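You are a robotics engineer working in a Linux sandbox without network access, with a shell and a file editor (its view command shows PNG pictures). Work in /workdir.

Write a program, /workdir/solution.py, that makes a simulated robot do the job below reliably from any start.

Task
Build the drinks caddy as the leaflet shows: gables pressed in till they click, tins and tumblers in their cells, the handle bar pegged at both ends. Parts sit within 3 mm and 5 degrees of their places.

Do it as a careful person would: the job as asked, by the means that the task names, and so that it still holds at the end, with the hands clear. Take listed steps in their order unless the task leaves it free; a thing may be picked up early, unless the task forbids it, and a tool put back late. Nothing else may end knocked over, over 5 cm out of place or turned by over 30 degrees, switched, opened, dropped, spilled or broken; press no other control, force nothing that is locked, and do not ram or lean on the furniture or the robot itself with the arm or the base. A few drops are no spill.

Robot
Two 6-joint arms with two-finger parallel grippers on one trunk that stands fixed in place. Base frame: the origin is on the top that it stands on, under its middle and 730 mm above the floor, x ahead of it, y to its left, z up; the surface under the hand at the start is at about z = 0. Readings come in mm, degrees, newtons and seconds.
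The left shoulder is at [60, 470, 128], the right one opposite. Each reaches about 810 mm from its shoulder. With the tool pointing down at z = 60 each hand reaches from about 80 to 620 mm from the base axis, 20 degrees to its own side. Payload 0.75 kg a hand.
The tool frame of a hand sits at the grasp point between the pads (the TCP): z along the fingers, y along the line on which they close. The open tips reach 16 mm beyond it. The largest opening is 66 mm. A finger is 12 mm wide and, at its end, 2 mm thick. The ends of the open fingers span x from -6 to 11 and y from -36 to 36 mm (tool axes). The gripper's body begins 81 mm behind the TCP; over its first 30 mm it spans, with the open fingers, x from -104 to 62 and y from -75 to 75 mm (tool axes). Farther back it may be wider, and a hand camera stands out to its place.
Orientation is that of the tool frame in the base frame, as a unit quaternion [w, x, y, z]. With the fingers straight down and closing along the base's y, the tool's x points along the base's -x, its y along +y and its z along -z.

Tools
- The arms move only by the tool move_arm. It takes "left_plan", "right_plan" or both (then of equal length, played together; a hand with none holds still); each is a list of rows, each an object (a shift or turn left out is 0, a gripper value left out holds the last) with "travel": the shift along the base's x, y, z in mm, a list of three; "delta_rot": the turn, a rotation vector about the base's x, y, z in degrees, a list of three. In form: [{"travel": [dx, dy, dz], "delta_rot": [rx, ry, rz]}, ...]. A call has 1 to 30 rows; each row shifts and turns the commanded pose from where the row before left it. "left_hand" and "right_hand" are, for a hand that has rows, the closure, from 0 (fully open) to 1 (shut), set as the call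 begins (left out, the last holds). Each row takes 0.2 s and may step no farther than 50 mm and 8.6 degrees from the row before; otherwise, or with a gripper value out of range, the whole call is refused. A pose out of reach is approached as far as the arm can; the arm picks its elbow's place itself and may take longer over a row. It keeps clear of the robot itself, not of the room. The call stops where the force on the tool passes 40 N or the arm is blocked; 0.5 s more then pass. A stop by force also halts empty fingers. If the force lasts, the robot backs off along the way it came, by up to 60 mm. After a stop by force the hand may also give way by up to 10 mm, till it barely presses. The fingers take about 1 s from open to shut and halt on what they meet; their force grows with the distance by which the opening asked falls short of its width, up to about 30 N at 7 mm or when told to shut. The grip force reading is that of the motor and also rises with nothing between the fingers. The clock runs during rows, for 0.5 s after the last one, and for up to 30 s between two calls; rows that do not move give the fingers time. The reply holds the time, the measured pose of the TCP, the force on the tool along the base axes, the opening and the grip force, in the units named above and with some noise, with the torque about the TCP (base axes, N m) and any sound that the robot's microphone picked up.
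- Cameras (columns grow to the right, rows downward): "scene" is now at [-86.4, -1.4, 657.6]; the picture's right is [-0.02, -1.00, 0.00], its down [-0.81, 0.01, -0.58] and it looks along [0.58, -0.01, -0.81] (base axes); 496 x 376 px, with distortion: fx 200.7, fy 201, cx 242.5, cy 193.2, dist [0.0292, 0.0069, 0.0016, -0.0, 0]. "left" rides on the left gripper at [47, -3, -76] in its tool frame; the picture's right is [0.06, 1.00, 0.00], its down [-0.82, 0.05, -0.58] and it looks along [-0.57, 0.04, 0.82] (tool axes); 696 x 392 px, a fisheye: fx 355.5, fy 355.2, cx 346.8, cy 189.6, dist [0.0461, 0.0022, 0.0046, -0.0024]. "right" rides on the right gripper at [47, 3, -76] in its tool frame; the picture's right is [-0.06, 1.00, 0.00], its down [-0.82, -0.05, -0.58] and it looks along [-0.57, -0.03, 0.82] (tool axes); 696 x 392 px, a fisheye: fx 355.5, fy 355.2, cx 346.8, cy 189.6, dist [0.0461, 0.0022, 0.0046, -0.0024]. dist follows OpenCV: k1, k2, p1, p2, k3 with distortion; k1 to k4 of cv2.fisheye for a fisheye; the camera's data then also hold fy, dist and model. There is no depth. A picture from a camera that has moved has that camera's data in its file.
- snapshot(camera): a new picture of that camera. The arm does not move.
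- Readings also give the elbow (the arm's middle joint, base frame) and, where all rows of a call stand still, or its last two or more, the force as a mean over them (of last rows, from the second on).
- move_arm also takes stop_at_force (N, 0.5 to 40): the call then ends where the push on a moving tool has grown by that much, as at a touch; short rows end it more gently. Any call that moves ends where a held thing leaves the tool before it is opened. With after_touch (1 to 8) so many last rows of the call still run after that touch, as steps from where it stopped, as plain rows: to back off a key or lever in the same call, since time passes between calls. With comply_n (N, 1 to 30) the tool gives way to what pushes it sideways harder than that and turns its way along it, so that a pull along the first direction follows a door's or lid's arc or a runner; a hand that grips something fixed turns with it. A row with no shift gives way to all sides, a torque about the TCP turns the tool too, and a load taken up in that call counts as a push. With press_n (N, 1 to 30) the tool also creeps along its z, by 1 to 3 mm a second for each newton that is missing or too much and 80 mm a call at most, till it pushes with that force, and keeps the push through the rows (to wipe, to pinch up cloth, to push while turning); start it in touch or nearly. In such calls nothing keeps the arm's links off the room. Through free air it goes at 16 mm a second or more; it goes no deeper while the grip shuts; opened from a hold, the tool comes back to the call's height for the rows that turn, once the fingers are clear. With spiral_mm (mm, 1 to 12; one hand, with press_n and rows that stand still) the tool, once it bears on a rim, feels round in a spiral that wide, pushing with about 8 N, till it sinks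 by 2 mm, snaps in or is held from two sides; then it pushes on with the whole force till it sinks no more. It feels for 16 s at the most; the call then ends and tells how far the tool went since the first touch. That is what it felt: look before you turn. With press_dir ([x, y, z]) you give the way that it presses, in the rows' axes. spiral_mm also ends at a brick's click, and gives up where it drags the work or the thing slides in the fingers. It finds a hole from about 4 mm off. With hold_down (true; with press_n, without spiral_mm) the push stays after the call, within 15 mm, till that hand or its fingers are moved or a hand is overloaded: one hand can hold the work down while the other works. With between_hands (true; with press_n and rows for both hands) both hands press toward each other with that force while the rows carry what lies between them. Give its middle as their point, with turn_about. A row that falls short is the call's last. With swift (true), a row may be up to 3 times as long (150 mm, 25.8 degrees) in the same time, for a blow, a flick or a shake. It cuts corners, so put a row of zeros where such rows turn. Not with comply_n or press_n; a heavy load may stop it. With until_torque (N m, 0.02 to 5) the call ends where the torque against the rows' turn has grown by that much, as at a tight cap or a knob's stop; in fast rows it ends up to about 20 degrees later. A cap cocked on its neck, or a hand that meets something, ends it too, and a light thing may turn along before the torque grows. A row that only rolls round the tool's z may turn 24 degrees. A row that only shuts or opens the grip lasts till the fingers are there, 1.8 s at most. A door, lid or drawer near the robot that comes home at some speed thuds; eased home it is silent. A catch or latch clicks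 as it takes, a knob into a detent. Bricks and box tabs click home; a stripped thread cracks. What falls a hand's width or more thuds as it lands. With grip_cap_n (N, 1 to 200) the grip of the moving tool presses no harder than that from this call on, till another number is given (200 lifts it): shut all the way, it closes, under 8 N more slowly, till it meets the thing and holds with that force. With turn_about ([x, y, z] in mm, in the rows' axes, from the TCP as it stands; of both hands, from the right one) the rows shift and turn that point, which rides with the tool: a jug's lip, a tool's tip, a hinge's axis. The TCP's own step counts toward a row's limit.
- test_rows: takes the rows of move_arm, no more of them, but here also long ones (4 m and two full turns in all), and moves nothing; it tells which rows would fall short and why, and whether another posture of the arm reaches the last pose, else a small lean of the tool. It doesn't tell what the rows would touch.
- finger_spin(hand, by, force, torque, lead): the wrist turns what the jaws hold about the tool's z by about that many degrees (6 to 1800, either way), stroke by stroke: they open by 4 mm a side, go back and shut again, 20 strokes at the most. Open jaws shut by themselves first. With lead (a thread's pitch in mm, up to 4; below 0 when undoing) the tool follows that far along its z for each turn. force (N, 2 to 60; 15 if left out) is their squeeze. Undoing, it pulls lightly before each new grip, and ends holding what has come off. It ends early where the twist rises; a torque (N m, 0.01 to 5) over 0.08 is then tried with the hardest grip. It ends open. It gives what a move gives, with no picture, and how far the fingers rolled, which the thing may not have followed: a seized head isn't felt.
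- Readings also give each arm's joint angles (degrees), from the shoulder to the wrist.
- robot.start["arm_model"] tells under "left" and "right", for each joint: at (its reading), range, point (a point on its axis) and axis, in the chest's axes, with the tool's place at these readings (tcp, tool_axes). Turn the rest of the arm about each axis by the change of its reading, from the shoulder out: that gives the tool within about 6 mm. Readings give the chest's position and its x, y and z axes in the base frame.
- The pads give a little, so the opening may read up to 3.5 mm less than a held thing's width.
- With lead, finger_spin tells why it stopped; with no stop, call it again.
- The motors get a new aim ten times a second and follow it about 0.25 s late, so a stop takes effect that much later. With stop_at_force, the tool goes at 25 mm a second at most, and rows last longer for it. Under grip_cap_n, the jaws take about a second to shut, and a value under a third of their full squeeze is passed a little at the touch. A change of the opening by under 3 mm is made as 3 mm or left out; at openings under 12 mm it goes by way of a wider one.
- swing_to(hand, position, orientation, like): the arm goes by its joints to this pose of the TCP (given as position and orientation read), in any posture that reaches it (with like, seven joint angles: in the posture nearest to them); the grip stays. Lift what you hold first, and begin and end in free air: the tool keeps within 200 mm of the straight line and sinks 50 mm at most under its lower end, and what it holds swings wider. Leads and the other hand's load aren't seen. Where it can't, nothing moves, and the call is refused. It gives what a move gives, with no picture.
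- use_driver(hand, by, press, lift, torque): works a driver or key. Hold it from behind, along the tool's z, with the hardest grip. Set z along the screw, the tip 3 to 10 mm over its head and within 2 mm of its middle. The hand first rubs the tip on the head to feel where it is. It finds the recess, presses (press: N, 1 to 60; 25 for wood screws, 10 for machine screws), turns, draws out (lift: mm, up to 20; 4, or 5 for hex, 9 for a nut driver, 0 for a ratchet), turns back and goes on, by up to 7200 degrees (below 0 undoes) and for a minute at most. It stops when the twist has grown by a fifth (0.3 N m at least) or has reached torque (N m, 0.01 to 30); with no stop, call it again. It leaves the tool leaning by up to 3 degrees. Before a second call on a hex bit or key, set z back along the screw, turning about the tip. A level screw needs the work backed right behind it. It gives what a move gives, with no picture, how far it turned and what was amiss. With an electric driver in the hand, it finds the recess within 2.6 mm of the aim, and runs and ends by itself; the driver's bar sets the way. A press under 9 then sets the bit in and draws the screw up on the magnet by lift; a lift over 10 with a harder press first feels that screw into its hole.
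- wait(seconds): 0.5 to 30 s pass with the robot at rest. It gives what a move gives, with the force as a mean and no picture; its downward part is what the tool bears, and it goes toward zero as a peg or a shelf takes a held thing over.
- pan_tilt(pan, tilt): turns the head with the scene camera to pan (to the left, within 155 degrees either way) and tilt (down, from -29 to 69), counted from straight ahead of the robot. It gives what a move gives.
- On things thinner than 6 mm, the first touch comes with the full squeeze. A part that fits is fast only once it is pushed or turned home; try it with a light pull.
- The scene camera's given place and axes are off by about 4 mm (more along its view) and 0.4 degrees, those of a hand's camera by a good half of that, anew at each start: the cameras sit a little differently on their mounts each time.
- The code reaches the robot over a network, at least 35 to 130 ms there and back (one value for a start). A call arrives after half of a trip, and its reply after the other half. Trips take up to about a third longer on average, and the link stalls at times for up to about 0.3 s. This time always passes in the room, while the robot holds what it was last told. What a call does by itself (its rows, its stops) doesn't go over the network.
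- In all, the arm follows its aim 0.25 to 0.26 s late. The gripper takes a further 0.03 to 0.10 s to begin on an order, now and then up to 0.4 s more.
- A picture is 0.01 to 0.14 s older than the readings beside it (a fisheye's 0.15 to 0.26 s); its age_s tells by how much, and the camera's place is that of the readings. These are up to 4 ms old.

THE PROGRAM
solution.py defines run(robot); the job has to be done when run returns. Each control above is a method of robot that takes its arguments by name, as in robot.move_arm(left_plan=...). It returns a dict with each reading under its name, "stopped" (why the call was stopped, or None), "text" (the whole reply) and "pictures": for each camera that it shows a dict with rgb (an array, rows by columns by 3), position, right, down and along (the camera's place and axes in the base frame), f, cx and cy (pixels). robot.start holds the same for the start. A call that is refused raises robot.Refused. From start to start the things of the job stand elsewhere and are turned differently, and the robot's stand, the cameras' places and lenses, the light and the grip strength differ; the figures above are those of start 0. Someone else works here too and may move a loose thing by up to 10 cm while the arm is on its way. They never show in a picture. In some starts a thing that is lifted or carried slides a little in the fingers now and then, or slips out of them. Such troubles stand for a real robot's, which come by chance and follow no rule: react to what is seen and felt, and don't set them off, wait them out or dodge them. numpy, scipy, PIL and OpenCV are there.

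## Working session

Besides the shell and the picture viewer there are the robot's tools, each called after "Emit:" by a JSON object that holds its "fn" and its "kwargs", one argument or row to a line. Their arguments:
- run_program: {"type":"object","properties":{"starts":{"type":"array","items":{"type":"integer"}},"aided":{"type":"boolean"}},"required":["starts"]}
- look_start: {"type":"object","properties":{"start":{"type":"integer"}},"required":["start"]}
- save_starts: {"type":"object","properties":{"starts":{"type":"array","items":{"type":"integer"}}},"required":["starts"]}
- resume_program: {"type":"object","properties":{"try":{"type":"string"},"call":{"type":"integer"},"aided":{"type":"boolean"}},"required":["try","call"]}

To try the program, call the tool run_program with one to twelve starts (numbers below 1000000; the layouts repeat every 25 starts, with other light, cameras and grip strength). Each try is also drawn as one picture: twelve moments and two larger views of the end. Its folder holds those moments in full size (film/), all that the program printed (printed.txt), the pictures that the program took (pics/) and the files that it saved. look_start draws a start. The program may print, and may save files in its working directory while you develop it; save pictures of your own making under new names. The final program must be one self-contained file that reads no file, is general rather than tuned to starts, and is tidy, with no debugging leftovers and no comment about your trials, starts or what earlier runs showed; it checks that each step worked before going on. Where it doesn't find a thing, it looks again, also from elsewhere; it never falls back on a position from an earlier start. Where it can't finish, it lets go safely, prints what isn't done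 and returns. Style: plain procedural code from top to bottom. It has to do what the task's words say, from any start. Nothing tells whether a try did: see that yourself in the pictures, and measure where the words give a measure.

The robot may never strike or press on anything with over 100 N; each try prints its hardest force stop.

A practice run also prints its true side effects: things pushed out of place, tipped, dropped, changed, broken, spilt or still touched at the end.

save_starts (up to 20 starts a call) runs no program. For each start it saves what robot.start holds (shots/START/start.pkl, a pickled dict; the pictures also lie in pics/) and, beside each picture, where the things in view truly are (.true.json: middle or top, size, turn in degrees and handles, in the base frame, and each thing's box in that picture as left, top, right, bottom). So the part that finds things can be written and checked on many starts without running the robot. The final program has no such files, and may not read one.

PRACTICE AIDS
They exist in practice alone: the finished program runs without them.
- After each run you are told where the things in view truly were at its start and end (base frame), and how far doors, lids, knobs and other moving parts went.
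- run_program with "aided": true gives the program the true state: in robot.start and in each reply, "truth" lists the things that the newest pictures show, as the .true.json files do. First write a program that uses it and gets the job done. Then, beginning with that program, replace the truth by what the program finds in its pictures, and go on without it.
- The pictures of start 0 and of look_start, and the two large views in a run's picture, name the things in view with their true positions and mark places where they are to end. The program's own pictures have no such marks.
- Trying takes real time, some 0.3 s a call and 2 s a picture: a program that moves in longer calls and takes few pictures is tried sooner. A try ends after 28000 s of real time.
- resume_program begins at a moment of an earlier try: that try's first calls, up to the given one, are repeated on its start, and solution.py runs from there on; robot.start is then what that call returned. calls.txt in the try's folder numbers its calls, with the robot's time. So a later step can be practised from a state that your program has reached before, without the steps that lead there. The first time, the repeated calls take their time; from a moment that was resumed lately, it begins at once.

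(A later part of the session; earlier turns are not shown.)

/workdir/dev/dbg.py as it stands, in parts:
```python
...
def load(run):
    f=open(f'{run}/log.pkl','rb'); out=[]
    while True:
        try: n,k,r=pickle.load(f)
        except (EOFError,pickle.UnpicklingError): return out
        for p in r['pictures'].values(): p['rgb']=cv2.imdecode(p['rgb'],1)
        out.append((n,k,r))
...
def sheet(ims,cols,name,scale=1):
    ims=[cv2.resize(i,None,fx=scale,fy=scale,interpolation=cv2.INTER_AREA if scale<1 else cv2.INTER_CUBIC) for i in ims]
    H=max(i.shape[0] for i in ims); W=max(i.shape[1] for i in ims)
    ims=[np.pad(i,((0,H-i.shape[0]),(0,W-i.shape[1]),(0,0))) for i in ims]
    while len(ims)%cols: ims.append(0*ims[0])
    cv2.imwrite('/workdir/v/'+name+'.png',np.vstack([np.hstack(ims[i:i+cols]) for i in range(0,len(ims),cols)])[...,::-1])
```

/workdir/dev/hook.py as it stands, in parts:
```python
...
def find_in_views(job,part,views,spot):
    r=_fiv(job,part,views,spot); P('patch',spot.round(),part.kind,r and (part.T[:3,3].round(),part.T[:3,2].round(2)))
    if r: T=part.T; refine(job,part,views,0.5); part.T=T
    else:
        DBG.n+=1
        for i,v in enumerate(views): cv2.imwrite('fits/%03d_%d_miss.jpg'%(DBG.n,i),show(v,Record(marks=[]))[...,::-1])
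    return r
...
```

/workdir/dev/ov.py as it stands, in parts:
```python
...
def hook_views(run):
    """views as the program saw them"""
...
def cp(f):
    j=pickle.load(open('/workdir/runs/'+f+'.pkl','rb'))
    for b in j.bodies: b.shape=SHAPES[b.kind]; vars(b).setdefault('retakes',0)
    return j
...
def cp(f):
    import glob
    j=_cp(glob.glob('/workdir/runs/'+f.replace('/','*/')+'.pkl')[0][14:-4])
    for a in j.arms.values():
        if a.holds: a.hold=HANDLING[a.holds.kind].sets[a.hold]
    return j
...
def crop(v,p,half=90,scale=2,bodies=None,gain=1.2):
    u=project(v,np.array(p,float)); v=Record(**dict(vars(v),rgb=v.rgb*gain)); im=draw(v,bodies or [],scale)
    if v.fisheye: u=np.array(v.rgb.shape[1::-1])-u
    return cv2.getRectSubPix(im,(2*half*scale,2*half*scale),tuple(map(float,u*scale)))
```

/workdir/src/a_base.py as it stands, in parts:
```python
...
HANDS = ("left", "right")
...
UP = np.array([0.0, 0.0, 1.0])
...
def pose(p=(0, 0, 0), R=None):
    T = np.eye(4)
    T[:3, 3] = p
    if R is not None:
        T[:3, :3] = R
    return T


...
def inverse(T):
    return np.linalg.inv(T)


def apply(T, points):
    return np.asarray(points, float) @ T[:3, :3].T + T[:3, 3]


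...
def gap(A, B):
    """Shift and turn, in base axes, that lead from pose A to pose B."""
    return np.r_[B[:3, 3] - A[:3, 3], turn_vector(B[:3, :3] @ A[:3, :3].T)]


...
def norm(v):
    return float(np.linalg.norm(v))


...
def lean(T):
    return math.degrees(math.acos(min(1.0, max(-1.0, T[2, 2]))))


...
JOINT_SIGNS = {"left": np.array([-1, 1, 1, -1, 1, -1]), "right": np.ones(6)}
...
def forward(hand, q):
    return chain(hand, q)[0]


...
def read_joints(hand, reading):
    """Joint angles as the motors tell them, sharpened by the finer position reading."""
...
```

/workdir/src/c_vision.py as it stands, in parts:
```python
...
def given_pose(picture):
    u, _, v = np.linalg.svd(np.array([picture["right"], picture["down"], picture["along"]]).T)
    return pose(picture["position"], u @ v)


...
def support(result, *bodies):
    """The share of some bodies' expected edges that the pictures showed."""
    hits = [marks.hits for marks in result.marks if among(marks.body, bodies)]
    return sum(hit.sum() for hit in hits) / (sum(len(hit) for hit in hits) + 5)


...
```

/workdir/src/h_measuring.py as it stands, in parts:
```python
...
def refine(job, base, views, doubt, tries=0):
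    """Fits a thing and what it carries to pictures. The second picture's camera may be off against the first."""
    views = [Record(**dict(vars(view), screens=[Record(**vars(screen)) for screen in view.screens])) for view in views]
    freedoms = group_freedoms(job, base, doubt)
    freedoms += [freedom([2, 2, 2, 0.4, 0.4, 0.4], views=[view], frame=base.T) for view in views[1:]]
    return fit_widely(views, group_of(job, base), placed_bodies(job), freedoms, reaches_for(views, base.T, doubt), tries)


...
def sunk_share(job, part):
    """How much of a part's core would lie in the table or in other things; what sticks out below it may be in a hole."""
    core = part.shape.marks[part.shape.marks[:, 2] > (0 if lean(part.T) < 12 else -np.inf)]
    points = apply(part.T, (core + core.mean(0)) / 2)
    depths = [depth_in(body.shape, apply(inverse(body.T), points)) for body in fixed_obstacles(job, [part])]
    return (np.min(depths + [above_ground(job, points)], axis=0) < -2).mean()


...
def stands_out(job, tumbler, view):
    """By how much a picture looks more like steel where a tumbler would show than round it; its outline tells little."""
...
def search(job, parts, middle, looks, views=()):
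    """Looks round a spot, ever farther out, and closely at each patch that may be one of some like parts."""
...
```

```bash
cd /workdir && sed -n 80,140p dev/ov.py; ls runs/052_start171/fits | tail -12; grep -n "case_" dev/hook.py
```

```text
            if m: b.T=m[0].T; B=[x for x in B if x is not m[0]]
    for b in job.bodies:
        if b.base is not None: b.T=b.base.T@b.seat
    scr=[b for a in job.arms.values() for b in arm_bodies(a)]
    v=new_view('scene',S['pictures']['scene'],given_pose(S['pictures']['scene']),scr+[new_body('post',np.eye(4),POST)]); g=table_gains(v,placed_bodies(job)); v.rgb*=1 if g is None else g
    map_room(job,[v]); job.walls=np.array([750,max(590,job.walls[1]),900]); job.view=v; job.margin=15
    return job
def cp(f):
    j=pickle.load(open('/workdir/runs/'+f+'.pkl','rb'))
    for b in j.bodies: b.shape=SHAPES[b.kind]; vars(b).setdefault('retakes',0)
    return j
_cp=cp
def cp(f):
    import glob
    j=_cp(glob.glob('/workdir/runs/'+f.replace('/','*/')+'.pkl')[0][14:-4])
    for a in j.arms.values():
        if a.holds: a.hold=HANDLING[a.holds.kind].sets[a.hold]
    return j
def why(job,arm,q,points=None):
    points=hand_points(arm.opening,arm.holds,arm.grip) if points is None else points
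    r=[(round(clearance(NOWHERE,arm,[q],points,[b]),1),b.kind) for b in obstacles(job,arm)]+[(round(clearance(job,arm,[q],points,[]),1),'room')]
    return sorted(r)[:3]
def case(f):
    import glob
    C=pickle.load(open(glob.glob('/workdir/runs/'+f.replace('/','*/case_')+'.pkl')[0],'rb')); S,_=shot(0); job=new_job(Record(start=S))
    for b,(k,T,base,seat,done,ls,cf) in zip(job.bodies,C['bodies']): b.T,b.base,b.seat,b.done,b.last_seen,b.came_from=T,job.bodies[base[0]] if base else None,seat,done,ls,cf
    job.heights,job.walls,job.margin=C['heights'],C['walls'],15
    return job,job.bodies[C['part']],[Record(**dict(v,rgb=v['rgb'].astype(np.float32))) for v in C['views']],C['spot'],C['truth']
def crop(v,p,half=90,scale=2,bodies=None,gain=1.2):
    u=project(v,np.array(p,float)); v=Record(**dict(vars(v),rgb=v.rgb*gain)); im=draw(v,bodies or [],scale)
    if v.fisheye: u=np.array(v.rgb.shape[1::-1])-u
    return cv2.getRectSubPix(im,(2*half*scale,2*half*scale),tuple(map(float,u*scale)))
165_0_shows_in_seat.jpg
165_0_shows_in_seat.npy
166_0_confirm.jpg
166_0_confirm.npy
167_0_confirm.jpg
167_0_confirm.npy
168_0_miss.jpg
168_1_miss.jpg
169_0_miss.jpg
169_1_miss.jpg
170_0_miss.jpg
170_1_miss.jpg
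```

```bash
cd /workdir && grep -n "find_in_views" -B1 -A14 dev/hook.py | head -60; ls runs/052_start171/*.pkl | wc -l; ls runs/05*/case_* | wc -l
```

```text
20-        if who=='refine': who=fr.f_back.f_code.co_name
21:        if DBG.depth or who in('find_standing','find_in_views','try_pose','find_in_fingers'): return r
22-        DBG.n+=1; os.makedirs('fits',exist_ok=True)
23-        for i,v in enumerate(views): cv2.imwrite('fits/%03d_%d_%s.jpg'%(DBG.n,i,who),show(v,r)[...,::-1],[cv2.IMWRITE_JPEG_QUALITY,80])
24-        for i,v in enumerate(views):
25-            u=project(v,apply(bodies[-1].T,bodies[-1].shape.marks).mean(0)); np.save('fits/%03d_%d_%s.npy'%(DBG.n,i,who),2*(np.array(v.rgb.shape[1::-1])-u if v.fisheye else u))
26-        P('fit',DBG.n,who,' '.join('%s:%d'%(b.kind[:2],100*support(r,b)) for b in (bodies if len(bodies)<4 else [b for b in bodies if not getattr(b,'done',0) and b.kind!='floor']))+' all:%d'%(100*support(r,*bodies)),'err %.1f'%np.abs(r.errors).max(),'firm %.2f'%getattr(r,'firmness',0))
27-        return r
28-    return g
29-DBG.depth=0; fit=logged(fit); fit_widely=logged(fit_widely)
30:_fiv=find_in_views
31:def find_in_views(job,part,views,spot):
32-    r=_fiv(job,part,views,spot); P('patch',spot.round(),part.kind,r and (part.T[:3,3].round(),part.T[:3,2].round(2)))
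33-    if r: T=part.T; refine(job,part,views,0.5); part.T=T
34-    else:
35-        DBG.n+=1
36-        for i,v in enumerate(views): cv2.imwrite('fits/%03d_%d_miss.jpg'%(DBG.n,i),show(v,Record(marks=[]))[...,::-1])
37-    return r
38-_put=put_in
39-def put_in(job,kind):
40-    P('====',kind)
41-    try: _put(job,kind)
42-    except Trouble as t:
43-        P('TROUBLE',kind,t,[f.name for f in traceback.extract_tb(t.__traceback__)][2:6]); checkpoint(job); raise
44-    P('after',spot_of(job.floor.T).round()); checkpoint(job)
45-_ho=hand_over
21
100
```

```bash
cd /workdir && cat > /tmp/t1.py <<'E'
import sys; sys.path.insert(0,'/workdir/dev')
import ov; from ov import *
V=[v for v in hook_views('runs/052_start171') if 557<=v.call<=600]
print([(v.call,v.camera,v.who) for v in V])
job=cp('052_start171/cp_559'); job.failed_picks=[]
part=[b for b in job.bodies if b.kind=='tumbler' and b.T is None][0]
vs=[v for v in V if 559<v.call<=564][:2]
_t=ov.try_pose
def tp(job,part,views,T,d):
    r=_t(job,part,views,T,d); res=refine(job,part,views,0.5); part.T=r.T
    print(round(r.score,2),'sup',round(support(res,part),2),'firm',round(res.firmness,2),'out',[round(float(stands_out(job,part,v)),2) for v in views],'sunk',round(sunk_share(job,part),2),apply(r.T,42*UP).round(),round(lean(r.T))); return r
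ov.try_pose=tp
print(find_in_views(job,part,vs,np.array([302,9,204.])))
sheet([crop(v,[290,20,30],130,2,[part] if part.T is not None else []) for v in vs],2,'t1')
E
python /tmp/t1.py; grep -n '"tumbler"' src/b_shapes.py
```

```text
[(562, 'left', 'look_from'), (564, 'left', 'look_from'), (565, 'left', 'look_from'), (567, 'left', 'look_from'), (569, 'left', 'look_from'), (571, 'left', 'look_from'), (575, 'scene', 'scene_view'), (578, 'scene', 'scene_view'), (581, 'scene', 'scene_view'), (583, 'right', 'look_from'), (585, 'right', 'look_from'), (587, 'right', 'look_from'), (589, 'right', 'look_from'), (591, 'left', 'look_from'), (593, 'left', 'look_from'), (596, 'left', 'look_from'), (598, 'left', 'look_from')]
-0.23 sup 0.17 firm 0.05 out [-0.19, 0.23] sunk 0.0 [303.   8. 205.] 2
-0.08 sup 0.29 firm 0.15 out [0.2, -0.11] sunk 0.0 [299.  11.  56.] 0
-0.03 sup 0.28 firm 0.12 out [0.21, -0.07] sunk 0.0 [304.   7.  41.] 0
0.54 sup 0.66 firm 0.4 out [0.27, 0.09] sunk 0.0 [298.  12.  25.] 87
-0.07 sup 0.31 firm 0.14 out [0.12, 0.1] sunk 0.0 [277.  -2.  83.] 96
0.11 sup 0.39 firm 0.29 out [0.18, 0.15] sunk 0.0 [270.  -2.  75.] 78
-0.14 sup 0.33 firm 0.22 out [0.1, -0.03] sunk 0.02 [278.  -8.  67.] 47
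0.14 sup 0.51 firm 0.15 out [0.22, 0.15] sunk 0.01 [278.  12.  75.] 70
True
106:    "tumbler": make_shape("steel", [round_piece((22, 0), (25.9, 76))] + TUMBLER_RIM, 3.5),
```

View /workdir/v/t1.png

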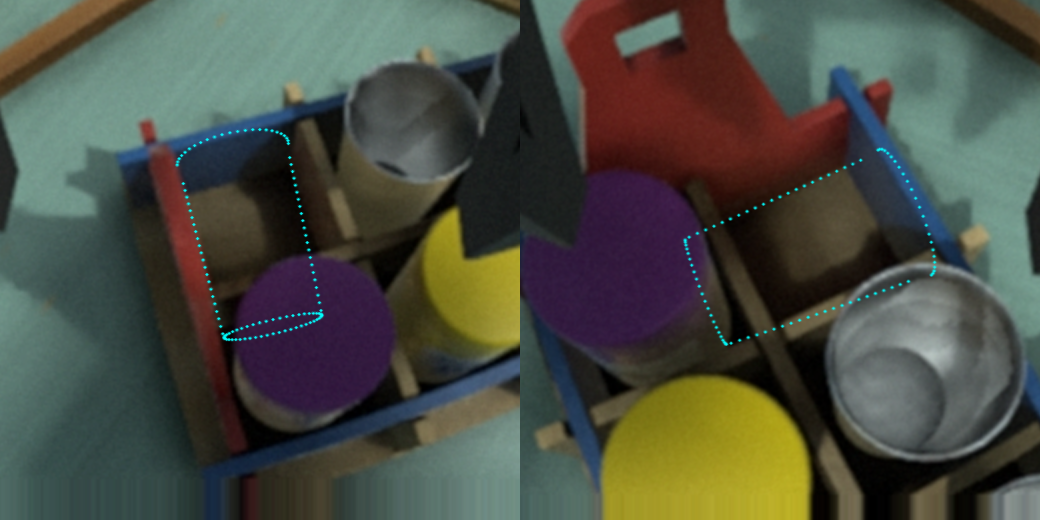

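```bash
cd /workdir && cat dev/ed.py; cat dev/release.py; ./lf 052_start172 300 345 150 | head -60
```

```text
def sub(f,a,b,n=1):
    f=[x for x in __import__('os').listdir('/workdir/src') if x.startswith(f)][0]
    s=open('/workdir/src/'+f).read(); assert s.count(a)>=1,(f,a); open('/workdir/src/'+f,'w').write(s.replace(a,b) if n==0 else s.replace(a,b,n))
def cut(f,a,b,new):
    """replace from marker a up to (not including) marker b"""
    f=[x for x in __import__('os').listdir('/workdir/src') if x.startswith(f)][0]
    s=open('/workdir/src/'+f).read(); i=s.index(a); j=len(s) if b is None else s.index(b,i+1); open('/workdir/src/'+f,'w').write(s[:i]+new+s[j:])
import re,glob,ast,sys,numpy as np
R=[]
for run in sorted(glob.glob('/workdir/runs/'+sys.argv[1]+'*')):
    L=[l for l in open(run+'/log.txt') if ' fit ' not in l]
    for i,l in enumerate(L):
        if ' release ' in l:
            p,tilt,y,F=[np.array(ast.literal_eval(x)) for x in re.findall(r'\[[^\[\]]*\]',l[l.index('release'):])]
            nxt=[x for x in L[i:i+8] if 'seats' in x]
            if len(nxt)<2: continue
            s=ast.literal_eval(nxt[0][nxt[0].index('seats')+6:]); t=nxt[1][nxt[1].index('seats')+6:].strip()
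            if not t or not s[0][1]: continue
            t=np.array(ast.literal_eval(t)[0]); m=np.array(s[0][1][:2]); y=y/np.linalg.norm(y); B=np.array([y,[-y[1],y[0]]])
            R.append([s[0][0]=='tum',p[2],*(B@p[:2]),*(B@tilt),*(B@m),*(B@t),*(B@F[:2]),F[2]])
R=np.array(R,float); np.save('/tmp/R.npy',R); np.set_printoptions(precision=2,suppress=True,linewidth=150)
p,tilt,m,t,F=R[:,2:4],R[:,4:6],R[:,6:8],R[:,8:10],R[:,10:12]
rms=lambda x:np.sqrt((x**2).mean(0))
for name,k in (('all',R[:,0]>-1),('tin',R[:,0]==0),('tum',R[:,0]==1),('down',R[:,1]<1.5),('above',R[:,1]>=1.5)):
    print(name,k.sum(),'held',rms(p[k]),'tilt',rms(tilt[k]),'meas',rms(m[k]),'true',rms(t[k]),'m-p',(m-p)[k].mean(0),rms((m-p)[k]),'t-p',(t-p)[k].mean(0),rms((t-p)[k]),'t-m',(t-m)[k].mean(0),rms((t-m)[k]))
for a in (0,1):
    A=np.c_[p[:,a],tilt[:,a],F[:,a],np.ones(len(R))]; y=(m+t)[:,a]/2; c=np.linalg.lstsq(A,y,rcond=None)[0]; print(a,c,rms(y),rms(y-A@c))
301 fit 88 measure_hold si:78 all:73 err 0.8 firm 0.55
301 held moved [-0.2 0. -0.1 -0. 0.1 -0. ] floor [-0.2 -0.2 0.3] TRUE side rail [211.0, 30.0, 52.0] tilt 0 believed [208.7 30.5 53. ]
302 at 7 [-0.3 0.5 5.6 0.3 -0.1 0. ] [0.4 2.4 3.6]
303 at -1.5 [-1.1 -0. -0.1 -0.1 -0. -0. ] [ 3.3 8.9 13.9]
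305 fit 89 measure_hold si:81 all:71 err 0.7 firm 0.54
305 held moved [-0. 0.1 0.1 -0.5 0.2 -0.1] floor [-0.1 -0. -0.4] TRUE side rail [211.0, 30.0, 37.0] tilt 0 believed [208.8 31.1 37.4]
307 let go 5.2 -> 18.0
308 fit 90 confirm all:75 err 0.5 firm 0.69
308 after [ 253. -18. -137.]
308 ==== orange tin
308 plan ('left', 15) 0.0s
310 fit 91 confirm or:72 all:72 err 0.5 firm 0.66
312 fit 92 confirm or:72 all:72 err 0.3 firm 0.54
312 grasp orange tin left 53 [442.9 272.9 -1.3] lean 0 tool [ 0.1 -0.24 -0.97]
317 got [ 0.6 -0.3 -0.4 -0.1 -0.2 0. ] 51.6
322 fit 93 check_caddy all:65 err 0.3 firm 0.53
325 fit 94 confirm all:80 err 0.9 firm 0.68
325 fit 95 check_swing or:55 all:55 err 1.0 firm 0.17
328 fit 96 measure_hold or:68 all:80 err 1.4 firm 0.13
328 held moved [ 0.3 -0.3 -1.4 0.5 -0.7 -0.1] floor [-0.4 -0.5 -0.3] TRUE orange powder tin [185.0, -39.0, 153.0] tilt 0 believed [182. -38.9 152.4]
329 at 91 [ 0.6 -0.6 90.3 -0.2 0.3 -0.2] [ 4.8 -15.3 3.3]
330 at 58 [-0. -0.9 56.4 0.1 -0. -0.1] [ 3.5 -11.3 1.9]
332 fit 97 measure_hold or:62 all:78 err 1.1 firm 0.16
332 held moved [ 0.4 0.1 -0.1 -0.1 0.3 -0.1] floor [-0.1 0.4 0.3] TRUE orange powder tin [183.0, -39.0, 113.0] tilt 1 believed [180.1 -38.6 112.4]
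333 at 54.5 [ 1.1 1.2 54.6 0.1 -0.2 0. ] [-3.2 11.4 -4.8]
334 at 52 [ 0.3 0.4 50.9 0. -0.2 0. ] [ 1.3 -2.6 3. ]
335 at 44 [ 0.1 -0.5 46.6 -0. -0. 0.1] [ 0.5 -1.4 3.8]
336 at 7 [ 0.5 -0.2 8.5 -0. -0.1 -0.1] [-0.8 0.3 2.5]
338 fit 98 measure_hold or:61 all:76 err 1.4 firm 0.14
338 held moved [-0. -0. -0. -0.1 0.2 0. ] floor [-0.3 0. 0.2] TRUE orange powder tin [184.0, -39.0, 65.0] tilt 0 believed [180.9 -38.7 65. ]
339 at 3 [-2. 1.8 4. 0.2 0.2 0.3] [ 1.1 -2.8 3.1]
340 at -1.5 [ 0. 0.9 -0.6 0.2 -0.2 0.1] [ 1.4 -1.3 7.9]
342 fit 99 measure_hold or:58 all:78 err 1.4 firm 0.18
342 held moved [ 0.4 0. 0.2 -0.2 1.1 -0. ] floor [-0. -0.1 -0. ] TRUE orange powder tin [184.0, -39.0, 56.0] tilt 0 believed [181.7 -38.4 55.6]
342 release [0.3, -0.8, -0.6] [-0.4, 1.1] [1.0, -0.05] [1.0, -1.0, 8.0]
344 let go 51.6 -> 64.7
345 fit 100 confirm all:76 err 1.3 firm 0.60
345 fit 101 shows_in_seat all:76 err 0.2 firm 0.41
345 seats [('ora', [-0.1, 0.6, -0.1])]
345 trueseats [[0.6, -0.4]]
345 after [ 253. -18. -138.]
345 ==== lemon tin
345 plan ('left', 16) 0.0s
```

```bash
cd /workdir && cat > /tmp/t2.py <<'E'
import glob,re
for f in sorted(glob.glob('runs/05[12]*/log.txt')):
    L=[l.rstrip() for l in open(f)]; kind=''; cur=[]
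    for l in L:
        if '====' in l: kind=l.split('==== ')[1]; cur=[]
        if ('tin' in kind or 'tumb' in kind):
            m=re.search(r' at (-1.5|3) \[([^\]]*)\]',l)
            if m: cur.append(m.group(1)+':'+','.join(m.group(2).split()[:3]))
            m=re.search(r'held moved \[([^\]]*)\] floor \[([^\]]*)\]',l)
            if m and cur and cur[-1].startswith('-1.5'): cur.append('mv('+','.join(m.group(1).split()[:3])+'|'+','.join(m.group(2).split()[:2])+')')
            if ' release ' in l and sum(c.startswith('3:') for c in cur)>2: print(f[9:17],kind[:5],' '.join(cur),'REL',l.split('release')[1][:22])
E
python /tmp/t2.py | cut -c1-330
```

```text
start173 berry 3:0.2,-1.1,2.5 -1.5:0.6,-0.1,0.2 mv(0.1,0.2,0.|-0.1,0.1) 3:0.5,0.5,6. -1.5:0.3,0.4,-0.2 mv(0.3,0.,-0.2|-0.,-0.) 3:-0.8,0.7,4.7 3:0.1,0.2,2.7 REL  [-1.0, -1.0, 3.1] [-0
start173 berry 3:0.2,3.6,4.6 -1.5:-0.,1.9,0.1 mv(0.2,-0.,-0.|-0.3,-0.1) 3:0.4,-0.5,3.4 -1.5:-0.3,-1.2,-0.4 mv(-0.2,-0.1,0.1|-0.,0.) 3:-0.8,0.4,3.6 REL  [-0.3, -1.0, 3.7] [0.
start174 berry 3:0.2,0.3,3.6 -1.5:1.1,0.7,-0.1 mv(-0.1,0.,-0.1|-0.1,-0.3) 3:0.5,-0.3,0.1 -1.5:0.6,-0.,0.1 mv(-0.,-0.,-0.|0.,-0.3) 3:0.2,0.9,4.9 3:-0.6,0.9,5.5 3:-0.2,1.,3.4 REL  [0.0, -1.9, 3.6] [-0.
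start177 orang 3:-0.1,-0.5,2. -1.5:0.3,-0.5,0.7 mv(-0.2,0.,0.1|0.4,-0.2) 3:-0.4,-0.1,3.3 -1.5:1.1,0.5,0.6 mv(-0.1,0.1,0.1|0.,-0.1) 3:-0.3,0.5,2.6 REL  [-0.1, -0.8, 3.5] [-0
start177 berry 3:0.,-2.1,0.8 -1.5:1.,0.4,-0.2 mv(0.3,0.2,-0.1|-0.1,-0.1) 3:0.2,0.,3.1 -1.5:0.2,0.2,-0.5 mv(-0.1,-0.1,-0.|0.1,0.2) 3:0.1,0.3,3.7 REL  [-1.2, -0.9, 4.4] [-0
start178 lemon 3:0.9,-0.1,3. -1.5:-0.7,-0.3,-0.2 mv(0.1,-0.,-0.|-0.,-0.1) 3:-0.3,1.2,4.8 -1.5:-0.1,-0.7,-1.1 mv(0.,0.,-0.1|-0.4,0.3) 3:0.3,-0.6,3.6 REL  [1.0, 0.3, 3.1] [-0.4
start178 tumbl 3:-0.,-0.1,3.3 -1.5:0.6,0.4,1.5 mv(-0.,-0.1,-0.2|-0.,-0.) 3:0.3,-0.5,3. -1.5:0.2,1.1,1.2 mv(-0.1,-0.,-0.|-0.2,-0.1) 3:0.9,0.2,3.8 REL  [1.0, -0.5, 3.5] [-0.
start178 tumbl 3:2.3,-0.8,8.3 -1.5:2.7,-2.1,8.1 mv(0.1,0.,-0.|0.2,0.2) 3:0.7,-1.8,8.3 -1.5:2.5,-3.7,8. mv(0.4,0.1,-0.1|-0.1,0.2) 3:1.5,-0.2,7.4 3:1.2,-1.,6.5 3:0.4,-1.1,7. REL  [0.9, 1.0, 6.3] [-0.5
```

```bash
cd /workdir && grep -n "def lower_can" -A14 runs/052_start173/solution.py | head -20; grep -n "def advance" -A8 dev/hook.py; n=$(grep -n "==== tumbler" runs/052_start178/log.txt | head -3); echo $n; ./lf 052_start178 560 660 150 ' fit |TRUE' | grep -v "^$" | head -70
```

```text
2591:def lower_can(job, arm, seat):
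2592-    """Stands the held can in the middle of its cell; if it strays at the touch, it is left just above the floor."""
2593-    for attempt in range(5):
2594-        advance(job, arm, seat, 7, 8, free=True)
2595-        measure_hold(job, arm, 1.5)
2596-        advance(job, arm, seat, 3, 3, free=True)
2597-        if attempt < 2:
2598-            advance(job, arm, seat, -1.5, 4)
2599-        measure_hold(job, arm, 1.5)
2600-        short, aside = offset(job, arm.holds, seat)
2601-        if short < 2.5 + attempt and aside < 1.3 + 0.2 * attempt:
2602-            return
2603-    raise Trouble(f"the {arm.holds.kind} does not go home")
2604-
2605-
100:def advance(job,arm,seat,short,pace,free=False):
101-    r=_advance(job,arm,seat,short,pace,free); P('  at',short,rel(job,arm.holds,seat),arm.force); DBG.seat=seat; return r
102-_bear=bear_on
103-def bear_on(job,arm,q,force):
104-    r=_bear(job,arm,q,force); P('  bear',force,rel(job,arm.holds,DBG.seat),arm.force); return r
105-_mh=measure_hold
106-def measure_hold(job,arm,doubt):
107-    g=arm.grip; f=job.floor.T; r=_mh(job,arm,doubt); P('  held moved',gap(g,arm.grip).round(1),'floor',gap(f,job.floor.T).round(1)[:3],true_state(job,arm.holds)); return r
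108-_grasp=grasp
406:[486 952] ==== tumbler 413:[505 992] ==== tumbler 420:[511 1005] ==== tumbler
560 seats [('tum', [0.4, -0.7, 0.6])]
560 trueseats [[0.5, -1.1]]
560 after [235. 144. -9.]
560 ==== tumbler
560 plan ('right', 23) 0.2s
564 grasp tumbler right 53 [ 412.6 -177.5 -0.4] lean 1 tool [-0.07 0.49 -0.87]
569 got [ 0.8 -0. 0.4 -0. -0.1 -0. ] 51.1
582 at 91 [ 0.2 2. 90.7 0.3 -0.1 -0. ] [ 4.2 19.2 1.9]
583 at 58 [-0.1 0.9 58.9 -0. 0.3 0. ] [1.8 2.5 3.7]
586 at 54.5 [-0.6 1.1 55.1 0.2 -0.3 0.1] [ 4. 16.2 0.1]
587 at 52 [-1.2 -0.2 51.3 0. 0.1 0.1] [ 4.3 18. 0. ]
588 at 44 [-0.5 -1.1 46.7 -0.2 0.2 0.1] [1.2 5.3 0.1]
589 at 7 [ 0.1 -0. 7.9 -0. 0.2 -0.1] [0.8 2.8 3.8]
592 at 3 [ 1.4 0. 3. -0.1 -0.3 -0.2] [ -3.5 -14.9 -2. ]
593 at -1.5 [-1.8 -0.5 1.2 -0.2 0.5 0.1] [0.2 2.7 7.8]
595 release [0.7, 0.6, 1.3] [-0.0, 0.4] [0.78, -0.62] [0.0, 3.0, 8.0]
597 let go 51.1 -> 64.0
598 seats [('tum', [-0.9, 1.3, 0.4])]
598 trueseats [[-1.3, 1.6]]
598 after [234. 145. -9.]
598 ==== tumbler
598 plan ('right', 72) 1.7s
602 grasp tumbler right 53 [ 618.8 -128.1 -0.9] lean 1 tool [ 0.38 0.78 -0.49]
607 got [-0.5 0.3 -0.2 0. 0.1 -0. ] 51.4
617 at 91 [ 0. 1.2 90.3 0.1 0.1 0. ] [2.1 2.1 3.6]
618 at 58 [-0.8 1.1 58.8 0.2 0. 0.4] [1.4 2.6 3.4]
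621 at 54.5 [-0.3 0.6 52.8 0.1 -0. -0.2] [ 9. 16.1 -1.9]
622 at 52 [ 0.1 -0.3 54. -0.1 -0. -0.2] [ -5.9 -11.9 -2.8]
623 at 44 [ 0.6 -0.6 43.9 0.1 -0.2 -0.4] [2.5 3.3 3.5]
624 at 7 [ 1.4 -0.5 8.3 -0. -0.4 -0.1] [1.1 2.4 3.6]
627 at 3 [ 2.3 -0.8 8.3 -0.8 -0.4 0. ] [-3.6 -3.3 5.2]
628 at -1.5 [ 2.7 -2.1 8.1 -1.2 -0.6 0.5] [ -7.5 -11.4 6.2]
631 at 7 [ 1.3 0.6 8.7 0.2 -0.2 0.1] [-3.6 -1.7 -1.6]
634 at 3 [ 0.7 -1.8 8.3 -0.8 -0.3 0.1] [3.4 7.4 2.2]
635 at -1.5 [ 2.5 -3.7 8. -1.6 -0.5 0. ] [0.2 2. 9.5]
638 at 7 [-0.3 1.6 8.7 0.2 0.2 -0.1] [ 0. 1.1 -4.3]
641 at 3 [ 1.5 -0.2 7.4 -0.4 -0.4 -0. ] [-0.4 -0.3 1.7]
644 at 7 [-1.5 -1.5 9.2 -0.2 0.4 -0.1] [-1.7 -4.4 -3.3]
647 at 3 [ 1.2 -1. 6.5 -0.7 -0.4 0.1] [ 6.5 12.3 2.4]
650 at 7 [-0.5 1.5 7.3 0.1 0.1 0. ] [-1. -1.5 -4.3]
653 at 3 [ 0.4 -1.1 7. -0.4 -0.1 -0. ] [-1.5 -2.7 4.8]
655 release [0.9, 1.0, 6.3] [-0.5, -0.3] [-0.63, -0.77] [-2.0, -3.0, 5.0]
657 let go 51.4 -> 64.3
```

```bash
cd /workdir && grep -n "def rel" -A3 dev/hook.py; grep -n "def let_go" -A8 dev/hook.py; grep -n "==== berry" runs/052_start173/log.txt; awk '/==== berry/{c++} c==1' runs/052_start173/log.txt | grep -v " fit " | sed -n 12,34p | cut -c1-170
```

```text
97:def rel(job,part,seat):
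98-    T=inverse(goal(job,part,seat))@part.T; return np.r_[T[:3,3],turn_vector(T[:3,:3])].round(1)
99-_advance=advance
100-def advance(job,arm,seat,short,pace,free=False):
141:def let_go(job,arm,retreat):
142-    c=arm.holds
143-    if c and c.kind in CANS and c.done: P('  release',(c.T-goal(job,c,c.seat))[:3,3].round(1).tolist(),np.degrees(c.T[:2,2]).round(1).tolist(),tool(arm)[:2,1].round(2).tolist(),arm.force.round().tolist())
144-    o=arm.opening; _lg(job,arm,retreat); P('  let go %.1f -> %.1f'%(o,arm.opening))
145-
146-def true_seats(job,parts):
147-    th=job.robot.last.get('truth')
148-    if not th: return ''
149-    if isinstance(th,dict): th=th.get('things') or sum(th.values(),[])
351:[432 798] ==== berry tin
405:[493 929] ==== berry tin
[460 858]   at 7 [-0.5  0.2  8.   0.5  0.   0. ] [ 0.2 -3.2  2.4]
[462 858]   held moved [-0.4 -0.1 -0.2 -0.1 -1.3  0. ] floor [-0.1 -0.2  0.2] TRUE berry powder tin [223.0, 91.0, 64.0] tilt 1 believed [221.4  91.6  63.9]
[463 865]   at 3 [ 0.2 -1.1  2.5 -0.1  0.1 -0.2] [-0.4 -2.5  2.2]
[464 866]   at -1.5 [ 0.6 -0.1  0.2  0.  -0.   0.2] [ 0.3 -2.1  9.2]
[466 866]   held moved [ 0.1  0.2  0.  -0.2 -0.1  0. ] floor [-0.1  0.1  0.4] TRUE berry powder tin [222.0, 90.0, 56.0] tilt 1 believed [219.9  90.7  56.5]
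[467 872]   at 7 [ 1.1 -0.4  6.9 -0.4 -0.1  0.1] [-0.8  0.6 -7.9]
[469 872]   held moved [-0.3  0.1  0.2 -0.4 -0.4  0. ] floor [0.2 0.1 0. ] TRUE berry powder tin [221.0, 90.0, 63.0] tilt 1 believed [219.5  90.5  63. ]
[470 880]   at 3 [0.5 0.5 6.  0.4 0.  0.1] [ 0.4 -1.9  2.3]
[471 882]   at -1.5 [ 0.3  0.4 -0.2  0.2  0.   0.2] [ 0.  -2.3  9.8]
[473 882]   held moved [ 0.3  0.  -0.2 -0.1  0.3 -0. ] floor [-0.  -0.  -0.1] TRUE berry powder tin [222.0, 91.0, 56.0] tilt 1 believed [220.4  90.8  56.6]
[474 888]   at 7 [-0.7 -1.4  4.8 -0.4 -0.   0.1] [ 0.2 -0.6 -7.3]
[476 888]   held moved [-0.  -0.1 -0.  -0.1 -0.1 -0. ] floor [ 0.2 -0.1  0.7] TRUE berry powder tin [223.0, 92.0, 62.0] tilt 1 believed [220.5  92.4  61.6]
[477 894]   at 3 [-0.8  0.7  4.7  0.4  0.1  0.1] [ 2.6 -6.3  1.5]
[479 894]   held moved [-0.3  0.1  0.2  0.1 -0.7  0. ] floor [-0.3  0.  -0.6] TRUE berry powder tin [223.0, 91.0, 61.0] tilt 1 believed [221.5  91.5  61.5]
[480 901]   at 7 [0.2 0.8 8.7 0.2 0.2 0.2] [-3.8  7.8 -5.1]
[482 901]   held moved [ 0.  -0.1 -0.1  0.4 -0.2  0. ] floor [ 0.2 -0.1  0.2] TRUE berry powder tin [222.0, 90.0, 65.0] tilt 1 believed [220.4  90.5  65.3]
[483 908]   at 3 [0.1 0.2 2.7 0.  0.2 0. ] [ 0.8 -3.2  3.2]
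[485 908]   held moved [ 0.2 -0.  -0.2  0.1 -0.   0. ] floor [-0.2  0.4 -0.3] TRUE berry powder tin [222.0, 90.0, 59.0] tilt 1 believed [220.3  91.   59.6]
[485 908]   release [-1.0, -1.0, 3.1] [-0.4, -0.3] [0.52, -0.85] [1.0, -3.0, 3.0]
[487 916]   let go 51.4 -> 64.8
[493 929] seats [('ber', [-2.1, -0.4, -0.3])]
[493 929]   trueseats [[-4.1, -0.7]]
[493 929] TROUBLE berry tin the berry tin is off its place ['check_seats', 'check_seats']
```

```bash
cd /workdir && cat > /tmp/t3.py <<'E'
import sys; sys.path.insert(0,'/workdir/dev')
from ov import *
np.set_printoptions(precision=2,suppress=True,linewidth=170)
run=sys.argv[1]; a,b=int(sys.argv[2]),int(sys.argv[3])
L=[x for x in load('runs/'+run) if x[0]!='note']
S=L[0][2]; cam={h:inverse(forward(h,read_joints(h,S)))@given_pose(S['pictures'][h]) for h in HANDS}
h=sys.argv[4]; last=None
for i,(n,k,r) in enumerate(L):
    if 'left_position' in r:
        T=forward(h,read_joints(h,r)); w,x,y,z=r[h+'_orientation']
        if a<=i<=b: print(i,n,[x for x in k if 'plan' in x],len(k.get(h+'_plan',[])),'t',r['t'],T[:3,3],'raw',np.array(r[h+'_position'])-T[:3,3])
        last=T
    if n=='snapshot' and k['camera']==h and a<=i<=b:
        print(i,'   snap',gap(last,given_pose(r['pictures'][h])@inverse(cam[h])),r['pictures'][h].get('age_s'))
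E
python /tmp/t3.py 052_start173 459 488 left; python /tmp/t3.py 052_start173 459 466 right
```

```text
459 move_arm ['left_plan'] 6 t 856.0 [216.98  85.02 141.8 ] raw [ 0.02 -0.02 -0.  ]
460 move_arm ['left_plan'] 8 t 858.2 [217.13  84.86 107.  ] raw [-0.03  0.04  0.  ]
461    snap [-1.24 -0.84 -0.46  0.   -0.01 -0.03] 0.192
463 move_arm ['left_plan'] 5 t 865.0 [216.5   84.91 101.49] raw [-0.   -0.01  0.01]
464 move_arm ['left_plan'] 5 t 866.5 [216.79  84.03  99.16] raw [ 0.01  0.07 -0.06]
465    snap [-1.36 -0.87  0.11 -0.06 -0.04  0.02] 0.187
467 move_arm ['left_plan'] 2 t 872.5 [216.54  83.58 106.15] raw [-0.04  0.02  0.05]
468    snap [-1.19 -0.71 -0.28 -0.05 -0.06  0.01] 0.203
470 move_arm ['left_plan'] 5 t 880.2 [217.42  84.1  105.49] raw [-0.02 -0.    0.01]
471 move_arm ['left_plan'] 5 t 881.7 [217.71  84.04  99.3 ] raw [-0.01  0.16 -0.  ]
472    snap [-1.34 -0.63 -0.03 -0.04 -0.02  0.03] 0.208
474 move_arm ['left_plan'] 2 t 888.0 [217.68  85.19 103.95] raw [0.02 0.01 0.05]
475    snap [-1.32 -0.63  0.19 -0.08 -0.09  0.04] 0.211
477 move_arm ['left_plan'] 2 t 894.2 [218.26  84.38 104.47] raw [ 0.04 -0.08  0.03]
478    snap [-1.27 -0.47 -0.14 -0.04 -0.01  0.03] 0.204
480 move_arm ['left_plan'] 2 t 901.0 [217.47  83.48 108.16] raw [ 0.03 -0.08  0.04]
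481    snap [-1.28 -0.73 -0.09 -0.04 -0.04  0.  ] 0.206
483 move_arm ['left_plan'] 5 t 908.3 [217.53  83.79 102.27] raw [-0.03 -0.09  0.03]
484    snap [-1.43 -0.44 -0.08 -0.06 -0.03 -0.02] 0.214
486 move_arm ['left_plan'] 1 t 914.0 [217.61  84.48 101.09] raw [0.09 0.02 0.01]
487 move_arm ['left_plan'] 9 t 916.4 [220.1   83.75 149.21] raw [-0.   -0.05 -0.01]
488    snap [-1.25 -0.6  -0.2  -0.05 -0.07 -0.03] 0.185
459 move_arm ['left_plan'] 0 t 856.0 [311.84 -55.36 140.1 ] raw [-0.04 -0.04  0.  ]
460 move_arm ['left_plan'] 0 t 858.2 [311.72 -55.13 140.27] raw [-0.12  0.03 -0.07]
462    snap [-0.17 -1.12 -0.11  0.01 -0.01  0.04] 0.19
463 move_arm ['left_plan'] 0 t 865.0 [311.45 -55.17 141.31] raw [-0.05 -0.03 -0.01]
464 move_arm ['left_plan'] 0 t 866.5 [311.39 -55.22 141.46] raw [0.01 0.02 0.04]
466    snap [ 0.1  -0.71 -0.16  0.01  0.   -0.03] 0.196
```

```bash
cd /workdir && cat > /tmp/t4.py <<'E'
import sys,glob; sys.path.insert(0,'/workdir/dev')
from ov import *
np.set_printoptions(precision=2,suppress=True,linewidth=200)
for run in sys.argv[1:]:
  L=[x for x in load('runs/'+run) if x[0]!='note']
  S=L[0][2]; cam={h:inverse(forward(h,read_joints(h,S)))@given_pose(S['pictures'][h]) for h in HANDS}
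  for h in HANDS:
    R=[]
    for i,(n,k,r) in enumerate(L):
        if 'left_position' in r: last=forward(h,read_joints(h,r))
        if n=='snapshot' and k['camera']==h:
            P=given_pose(r['pictures'][h])@inverse(cam[h]); R.append(np.r_[gap(last,P),gap(np.eye(4),inverse(last)@P)])
    R=np.array(R); print(run,h,len(R),'base med',np.median(R[:,:3],0),'mad',1.48*np.median(abs(R[:,:3]-np.median(R[:,:3],0)),0),'tool med',np.median(R[:,6:],0),'mad',1.48*np.median(abs(R[:,6:]-np.median(R[:,6:],0)),0))
    print('    start raw',np.array(S[h+'_position'])-forward(h,read_joints(h,S))[:3,3],cam[h][:3,3])
E
python /tmp/t4.py 052_start173 052_start172 052_start174 052_start177 051_start160
```

```text
052_start173 left 150 base med [-0.64 -0.63  0.06] mad [0.88 0.28 0.33] tool med [-0.99 -0.39  0.18  0.01  0.01 -0.01] mad [0.67 0.33 0.21 0.05 0.03 0.03]
    start raw [-0.1   0.05 -0.03] [ 47.77  -2.86 -76.29]
052_start173 right 144 base med [-0.16 -0.46 -0.09] mad [0.27 0.28 0.18] tool med [ 0.36  0.23 -0.12 -0.02 -0.    0.02] mad [0.29 0.28 0.19 0.04 0.03 0.03]
    start raw [-0.04 -0.   -0.07] [ 47.19   2.7  -74.85]
052_start172 left 146 base med [-0.75  0.22  0.3 ] mad [0.6  0.51 0.23] tool med [-0.45 -0.8  -0.26  0.03 -0.04 -0.01] mad [0.42 0.62 0.18 0.04 0.04 0.04]
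    start raw [-0.08  0.02 -0.06] [ 47.63  -2.32 -76.03]
052_start172 right 166 base med [-0.44  0.09  0.08] mad [0.22 0.31 0.15] tool med [-0.16  0.3  -0.11  0.02 -0.01 -0.  ] mad [0.36 0.26 0.17 0.03 0.02 0.03]
    start raw [-0.03  0.    0.01] [ 47.41   2.8  -74.77]
052_start174 left 151 base med [-0.31 -1.08  0.37] mad [0.8  0.44 0.37] tool med [-1.31  0.07 -0.06 -0.07 -0.12 -0.06] mad [0.51 0.45 0.18 0.11 0.06 0.05]
    start raw [-0.07  0.06 -0.1 ] [ 47.86  -3.16 -76.  ]
052_start174 right 149 base med [-0.1  -0.55 -0.12] mad [0.28 0.2  0.17] tool med [ 0.47  0.18 -0.08 -0.21  0.06  0.05] mad [0.25 0.29 0.24 0.07 0.07 0.05]
    start raw [ 0.03 -0.   -0.06] [ 47.05   2.96 -74.96]
052_start177 left 155 base med [-0.66 -0.58  0.34] mad [0.93 0.35 0.28] tool med [-0.95 -0.31 -0.15 -0.01 -0.03 -0.  ] mad [0.69 0.29 0.19 0.03 0.03 0.03]
    start raw [ 0.05 -0.02 -0.04] [ 47.78  -2.82 -75.99]
052_start177 right 150 base med [-0.43 -0.44  0.15] mad [0.33 0.46 0.13] tool med [ 0.17  0.56 -0.31 -0.08 -0.06  0.01] mad [0.27 0.22 0.18 0.04 0.03 0.03]
    start raw [-0.05 -0.06 -0.01] [ 47.26   2.52 -74.79]
051_start160 left 128 base med [ 0.19  0.51 -0.13] mad [0.35 0.29 0.18] tool med [ 0.53 -0.18 -0.02  0.04  0.04  0.03] mad [0.25 0.37 0.18 0.04 0.04 0.03]
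    start raw [-0.07  0.04 -0.04] [ 46.66  -2.56 -75.94]
051_start160 right 128 base med [0.33 0.11 0.08] mad [0.25 0.35 0.17] tool med [-0.01 -0.44 -0.11 -0.01 -0.01  0.02] mad [0.23 0.19 0.15 0.03 0.03 0.03]
    start raw [0.03 0.06 0.04] [ 47.08   3.32 -75.  ]
```

```bash
cd /workdir && cat > /tmp/t5.py <<'E'
import sys,glob; sys.path.insert(0,'/workdir/dev')
from ov import *
np.set_printoptions(precision=2,suppress=True,linewidth=200)
def raw(h,r):
    w,x,y,z=r[h+'_orientation']; return pose(r[h+'_position'],Rotation.from_quat([x,y,z,w]).as_matrix())
for run in sys.argv[1:]:
  L=[x for x in load('runs/'+run) if x[0]!='note']
  for h in HANDS:
    A=[];y=[];Q=[];yj=[]
    for i,(n,k,r) in enumerate(L):
        if 'left_position' in r: last=r
        if n=='snapshot' and k['camera']==h:
            T=forward(h,read_joints(h,last)); C=given_pose(r['pictures'][h]); 
            q=np.array(last[h+"_joint angles"])[[0,1,3,4,5,6]]*JOINT_SIGNS[h]
            A.append(np.hstack([np.eye(3),C[:3,:3]])); y.append(C[:3,3]-raw(h,last)[:3,3]); yj.append(C[:3,3]-forward(h,q)[:3,3])
    for name,yy in (('pos',y),('joints',yj)):
        A_=np.vstack(A); y_=np.concatenate(yy); s=least_squares(lambda x:A_@x-y_,np.zeros(6),loss='soft_l1',f_scale=.2); e=(A_@s.x-y_).reshape(-1,3)
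        print(run,h,name,'base',s.x[:3],'cam',s.x[3:],'res',1.48*np.median(abs(e),0))
E
python /tmp/t5.py 052_start173 052_start172 052_start174 051_start160
```

```text
052_start173 left pos base [-0.72 -0.18  0.45] cam [ -0.13   5.01 -89.02] res [0.14 0.15 0.15]
052_start173 left joints base [-0.73 -0.18  0.46] cam [ -0.14   5.17 -89.02] res [0.26 0.2  0.27]
052_start173 right pos base [-0.15 -0.34 -0.8 ] cam [ -0.15   4.95 -88.93] res [0.14 0.16 0.17]
052_start173 right joints base [-0.16 -0.37 -0.74] cam [ -0.17   5.   -88.93] res [0.3  0.19 0.35]
052_start172 left pos base [-0.34  0.69  0.37] cam [ -0.02   4.99 -89.02] res [0.17 0.15 0.15]
052_start172 left joints base [-0.33  0.69  0.38] cam [ -0.03   5.18 -89.05] res [0.28 0.19 0.3 ]
052_start172 right pos base [-0.38  0.12 -0.92] cam [ -0.03   5.06 -89.07] res [0.15 0.19 0.16]
052_start172 right joints base [-0.36  0.1  -1.01] cam [  0.01   5.21 -89.12] res [0.24 0.2  0.29]
052_start174 left pos base [-0.62 -0.41  0.37] cam [ -0.06   5.01 -89.06] res [0.15 0.15 0.18]
052_start174 left joints base [-0.58 -0.33  0.59] cam [ -0.07   5.   -88.89] res [0.24 0.2  0.32]
052_start174 right pos base [-0.09 -0.39 -0.72] cam [ -0.07   4.92 -88.96] res [0.16 0.15 0.17]
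052_start174 right joints base [-0.11 -0.41 -0.88] cam [ -0.09   5.16 -89.09] res [0.25 0.21 0.35]
051_start160 left pos base [0.39 0.3  0.27] cam [  0.     4.98 -88.99] res [0.16 0.15 0.14]
051_start160 left joints base [0.34 0.32 0.26] cam [ -0.     5.11 -88.98] res [0.26 0.17 0.29]
051_start160 right pos base [ 0.02  0.24 -0.52] cam [  0.01   4.97 -88.98] res [0.17 0.14 0.17]
051_start160 right joints base [-0.01  0.26 -0.57] cam [ -0.01   5.11 -89.03] res [0.24 0.17 0.35]
```

```bash
cd /workdir && cat > /tmp/t6.py <<'E'
import sys,glob; sys.path.insert(0,'/workdir/dev')
from ov import *
np.set_printoptions(precision=2,suppress=True,linewidth=200)
for run in sys.argv[1:]:
  L=[x for x in load('runs/'+run) if x[0]!='note']
  for h in HANDS:
    A=[];y=[];I=[];Rr=[]
    for i,(n,k,r) in enumerate(L):
        if 'left_position' in r: last=r; li=i
        if n=='snapshot' and k['camera']==h:
            T=forward(h,read_joints(h,last)); C=given_pose(r['pictures'][h]); 
            y.append(C[:3,3]-T[:3,3]-C[:3,:3]@[0,5,-89]); I.append((i,li,L[li][0],[x[:5] for x in L[li][1] if 'plan' in x])); Rr.append(T[:3,:3].T@C[:3,:3])
    y=np.array(y); e=y-np.median(y,0); n=np.linalg.norm(e,axis=1); M=Rotation.from_matrix(Rr); a=np.degrees((M*M.mean().inv()).magnitude())
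    print(run,h,'pct',np.percentile(n,[50,90,97,100]),'ang',np.percentile(a,[50,90,97,100]),[(I[j][0],I[j][3],e[j]) for j in np.argsort(-n)[:3]])
E
python /tmp/t6.py 052_start173 052_start172 052_start174 051_start160 052_start178 | sed 's/array//g'
```

```text
052_start173 left pct [0.23 0.39 0.43 0.7 ] ang [0.06 0.09 0.11 0.15] [(340, ['right'], ([-0.25, -0.12, -0.65])), (424, ['left_'], ([ 0.41, -0.11,  0.34])), (662, ['left_'], ([ 0.26,  0.05, -0.38]))]
052_start173 right pct [0.26 0.38 0.43 0.51] ang [0.06 0.09 0.1  0.15] [(482, ['left_'], ([0.41, 0.24, 0.17])), (408, ['left_'], ([-0.04,  0.47, -0.06])), (429, ['left_'], ([-0.01,  0.17, -0.43]))]
052_start172 left pct [0.24 0.37 0.47 0.54] ang [0.06 0.09 0.11 0.15] [(224, ['right'], ([-0.53, -0.06, -0.1 ])), (400, ['left_'], ([-0.11,  0.09,  0.47])), (105, ['left_'], ([ 0.26, -0.14,  0.4 ]))]
052_start172 right pct [0.24 0.39 0.44 0.51] ang [0.04 0.08 0.09 0.12] [(328, ['left_'], ([ 0.26, -0.11,  0.43])), (785, ['right'], ([-0.29,  0.4 , -0.01])), (748, ['right'], ([-0.24, -0.17, -0.33]))]
052_start174 left pct [0.23 0.42 0.5  1.27] ang [0.11 0.18 0.21 0.22] [(187, ['left_'], ([ 0.02,  0.22, -1.25])), (747, ['right'], ([ 0.66, -0.06, -0.28])), (124, ['left_'], ([-0.19, -0.3 , -0.54]))]
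052_start174 right pct [0.25 0.43 0.52 0.56] ang [0.1  0.18 0.22 0.24] [(79, ['left_'], ([0.24, 0.47, 0.2 ])), (532, ['right'], ([ 0.22, -0.49,  0.08])), (139, ['left_'], ([-0.13, -0.3 , -0.42]))]
051_start160 left pct [0.22 0.37 0.41 0.5 ] ang [0.06 0.09 0.1  0.13] [(436, ['left_'], ([0.06, 0.29, 0.4 ])), (295, ['right'], ([-0.01,  0.26, -0.36])), (206, ['left_'], ([-0.28,  0.07,  0.31]))]
051_start160 right pct [0.22 0.36 0.48 0.53] ang [0.05 0.08 0.1  0.11] [(524, ['left_'], ([0.33, 0.3 , 0.28])), (652, ['right'], ([ 0.39, -0.3 , -0.08])), (456, ['left_'], ([-0.17,  0.08,  0.45]))]
052_start178 left pct [0.23 0.38 0.49 1.35] ang [0.09 0.13 0.16 0.28] [(234, ['left_'], ([-0.01,  0.07, -1.34])), (433, ['left_'], ([ 0.17, -0.01,  1.08])), (539, ['left_'], ([-0.22,  0.01, -0.99]))]
052_start178 right pct [0.22 0.37 0.47 0.52] ang [0.06 0.12 0.15 0.21] [(619, ['right'], ([-0.08,  0.5 , -0.12])), (598, ['right'], ([ 0.12, -0.45,  0.21])), (155, ['left_'], ([ 0.03,  0.44, -0.23]))]
```

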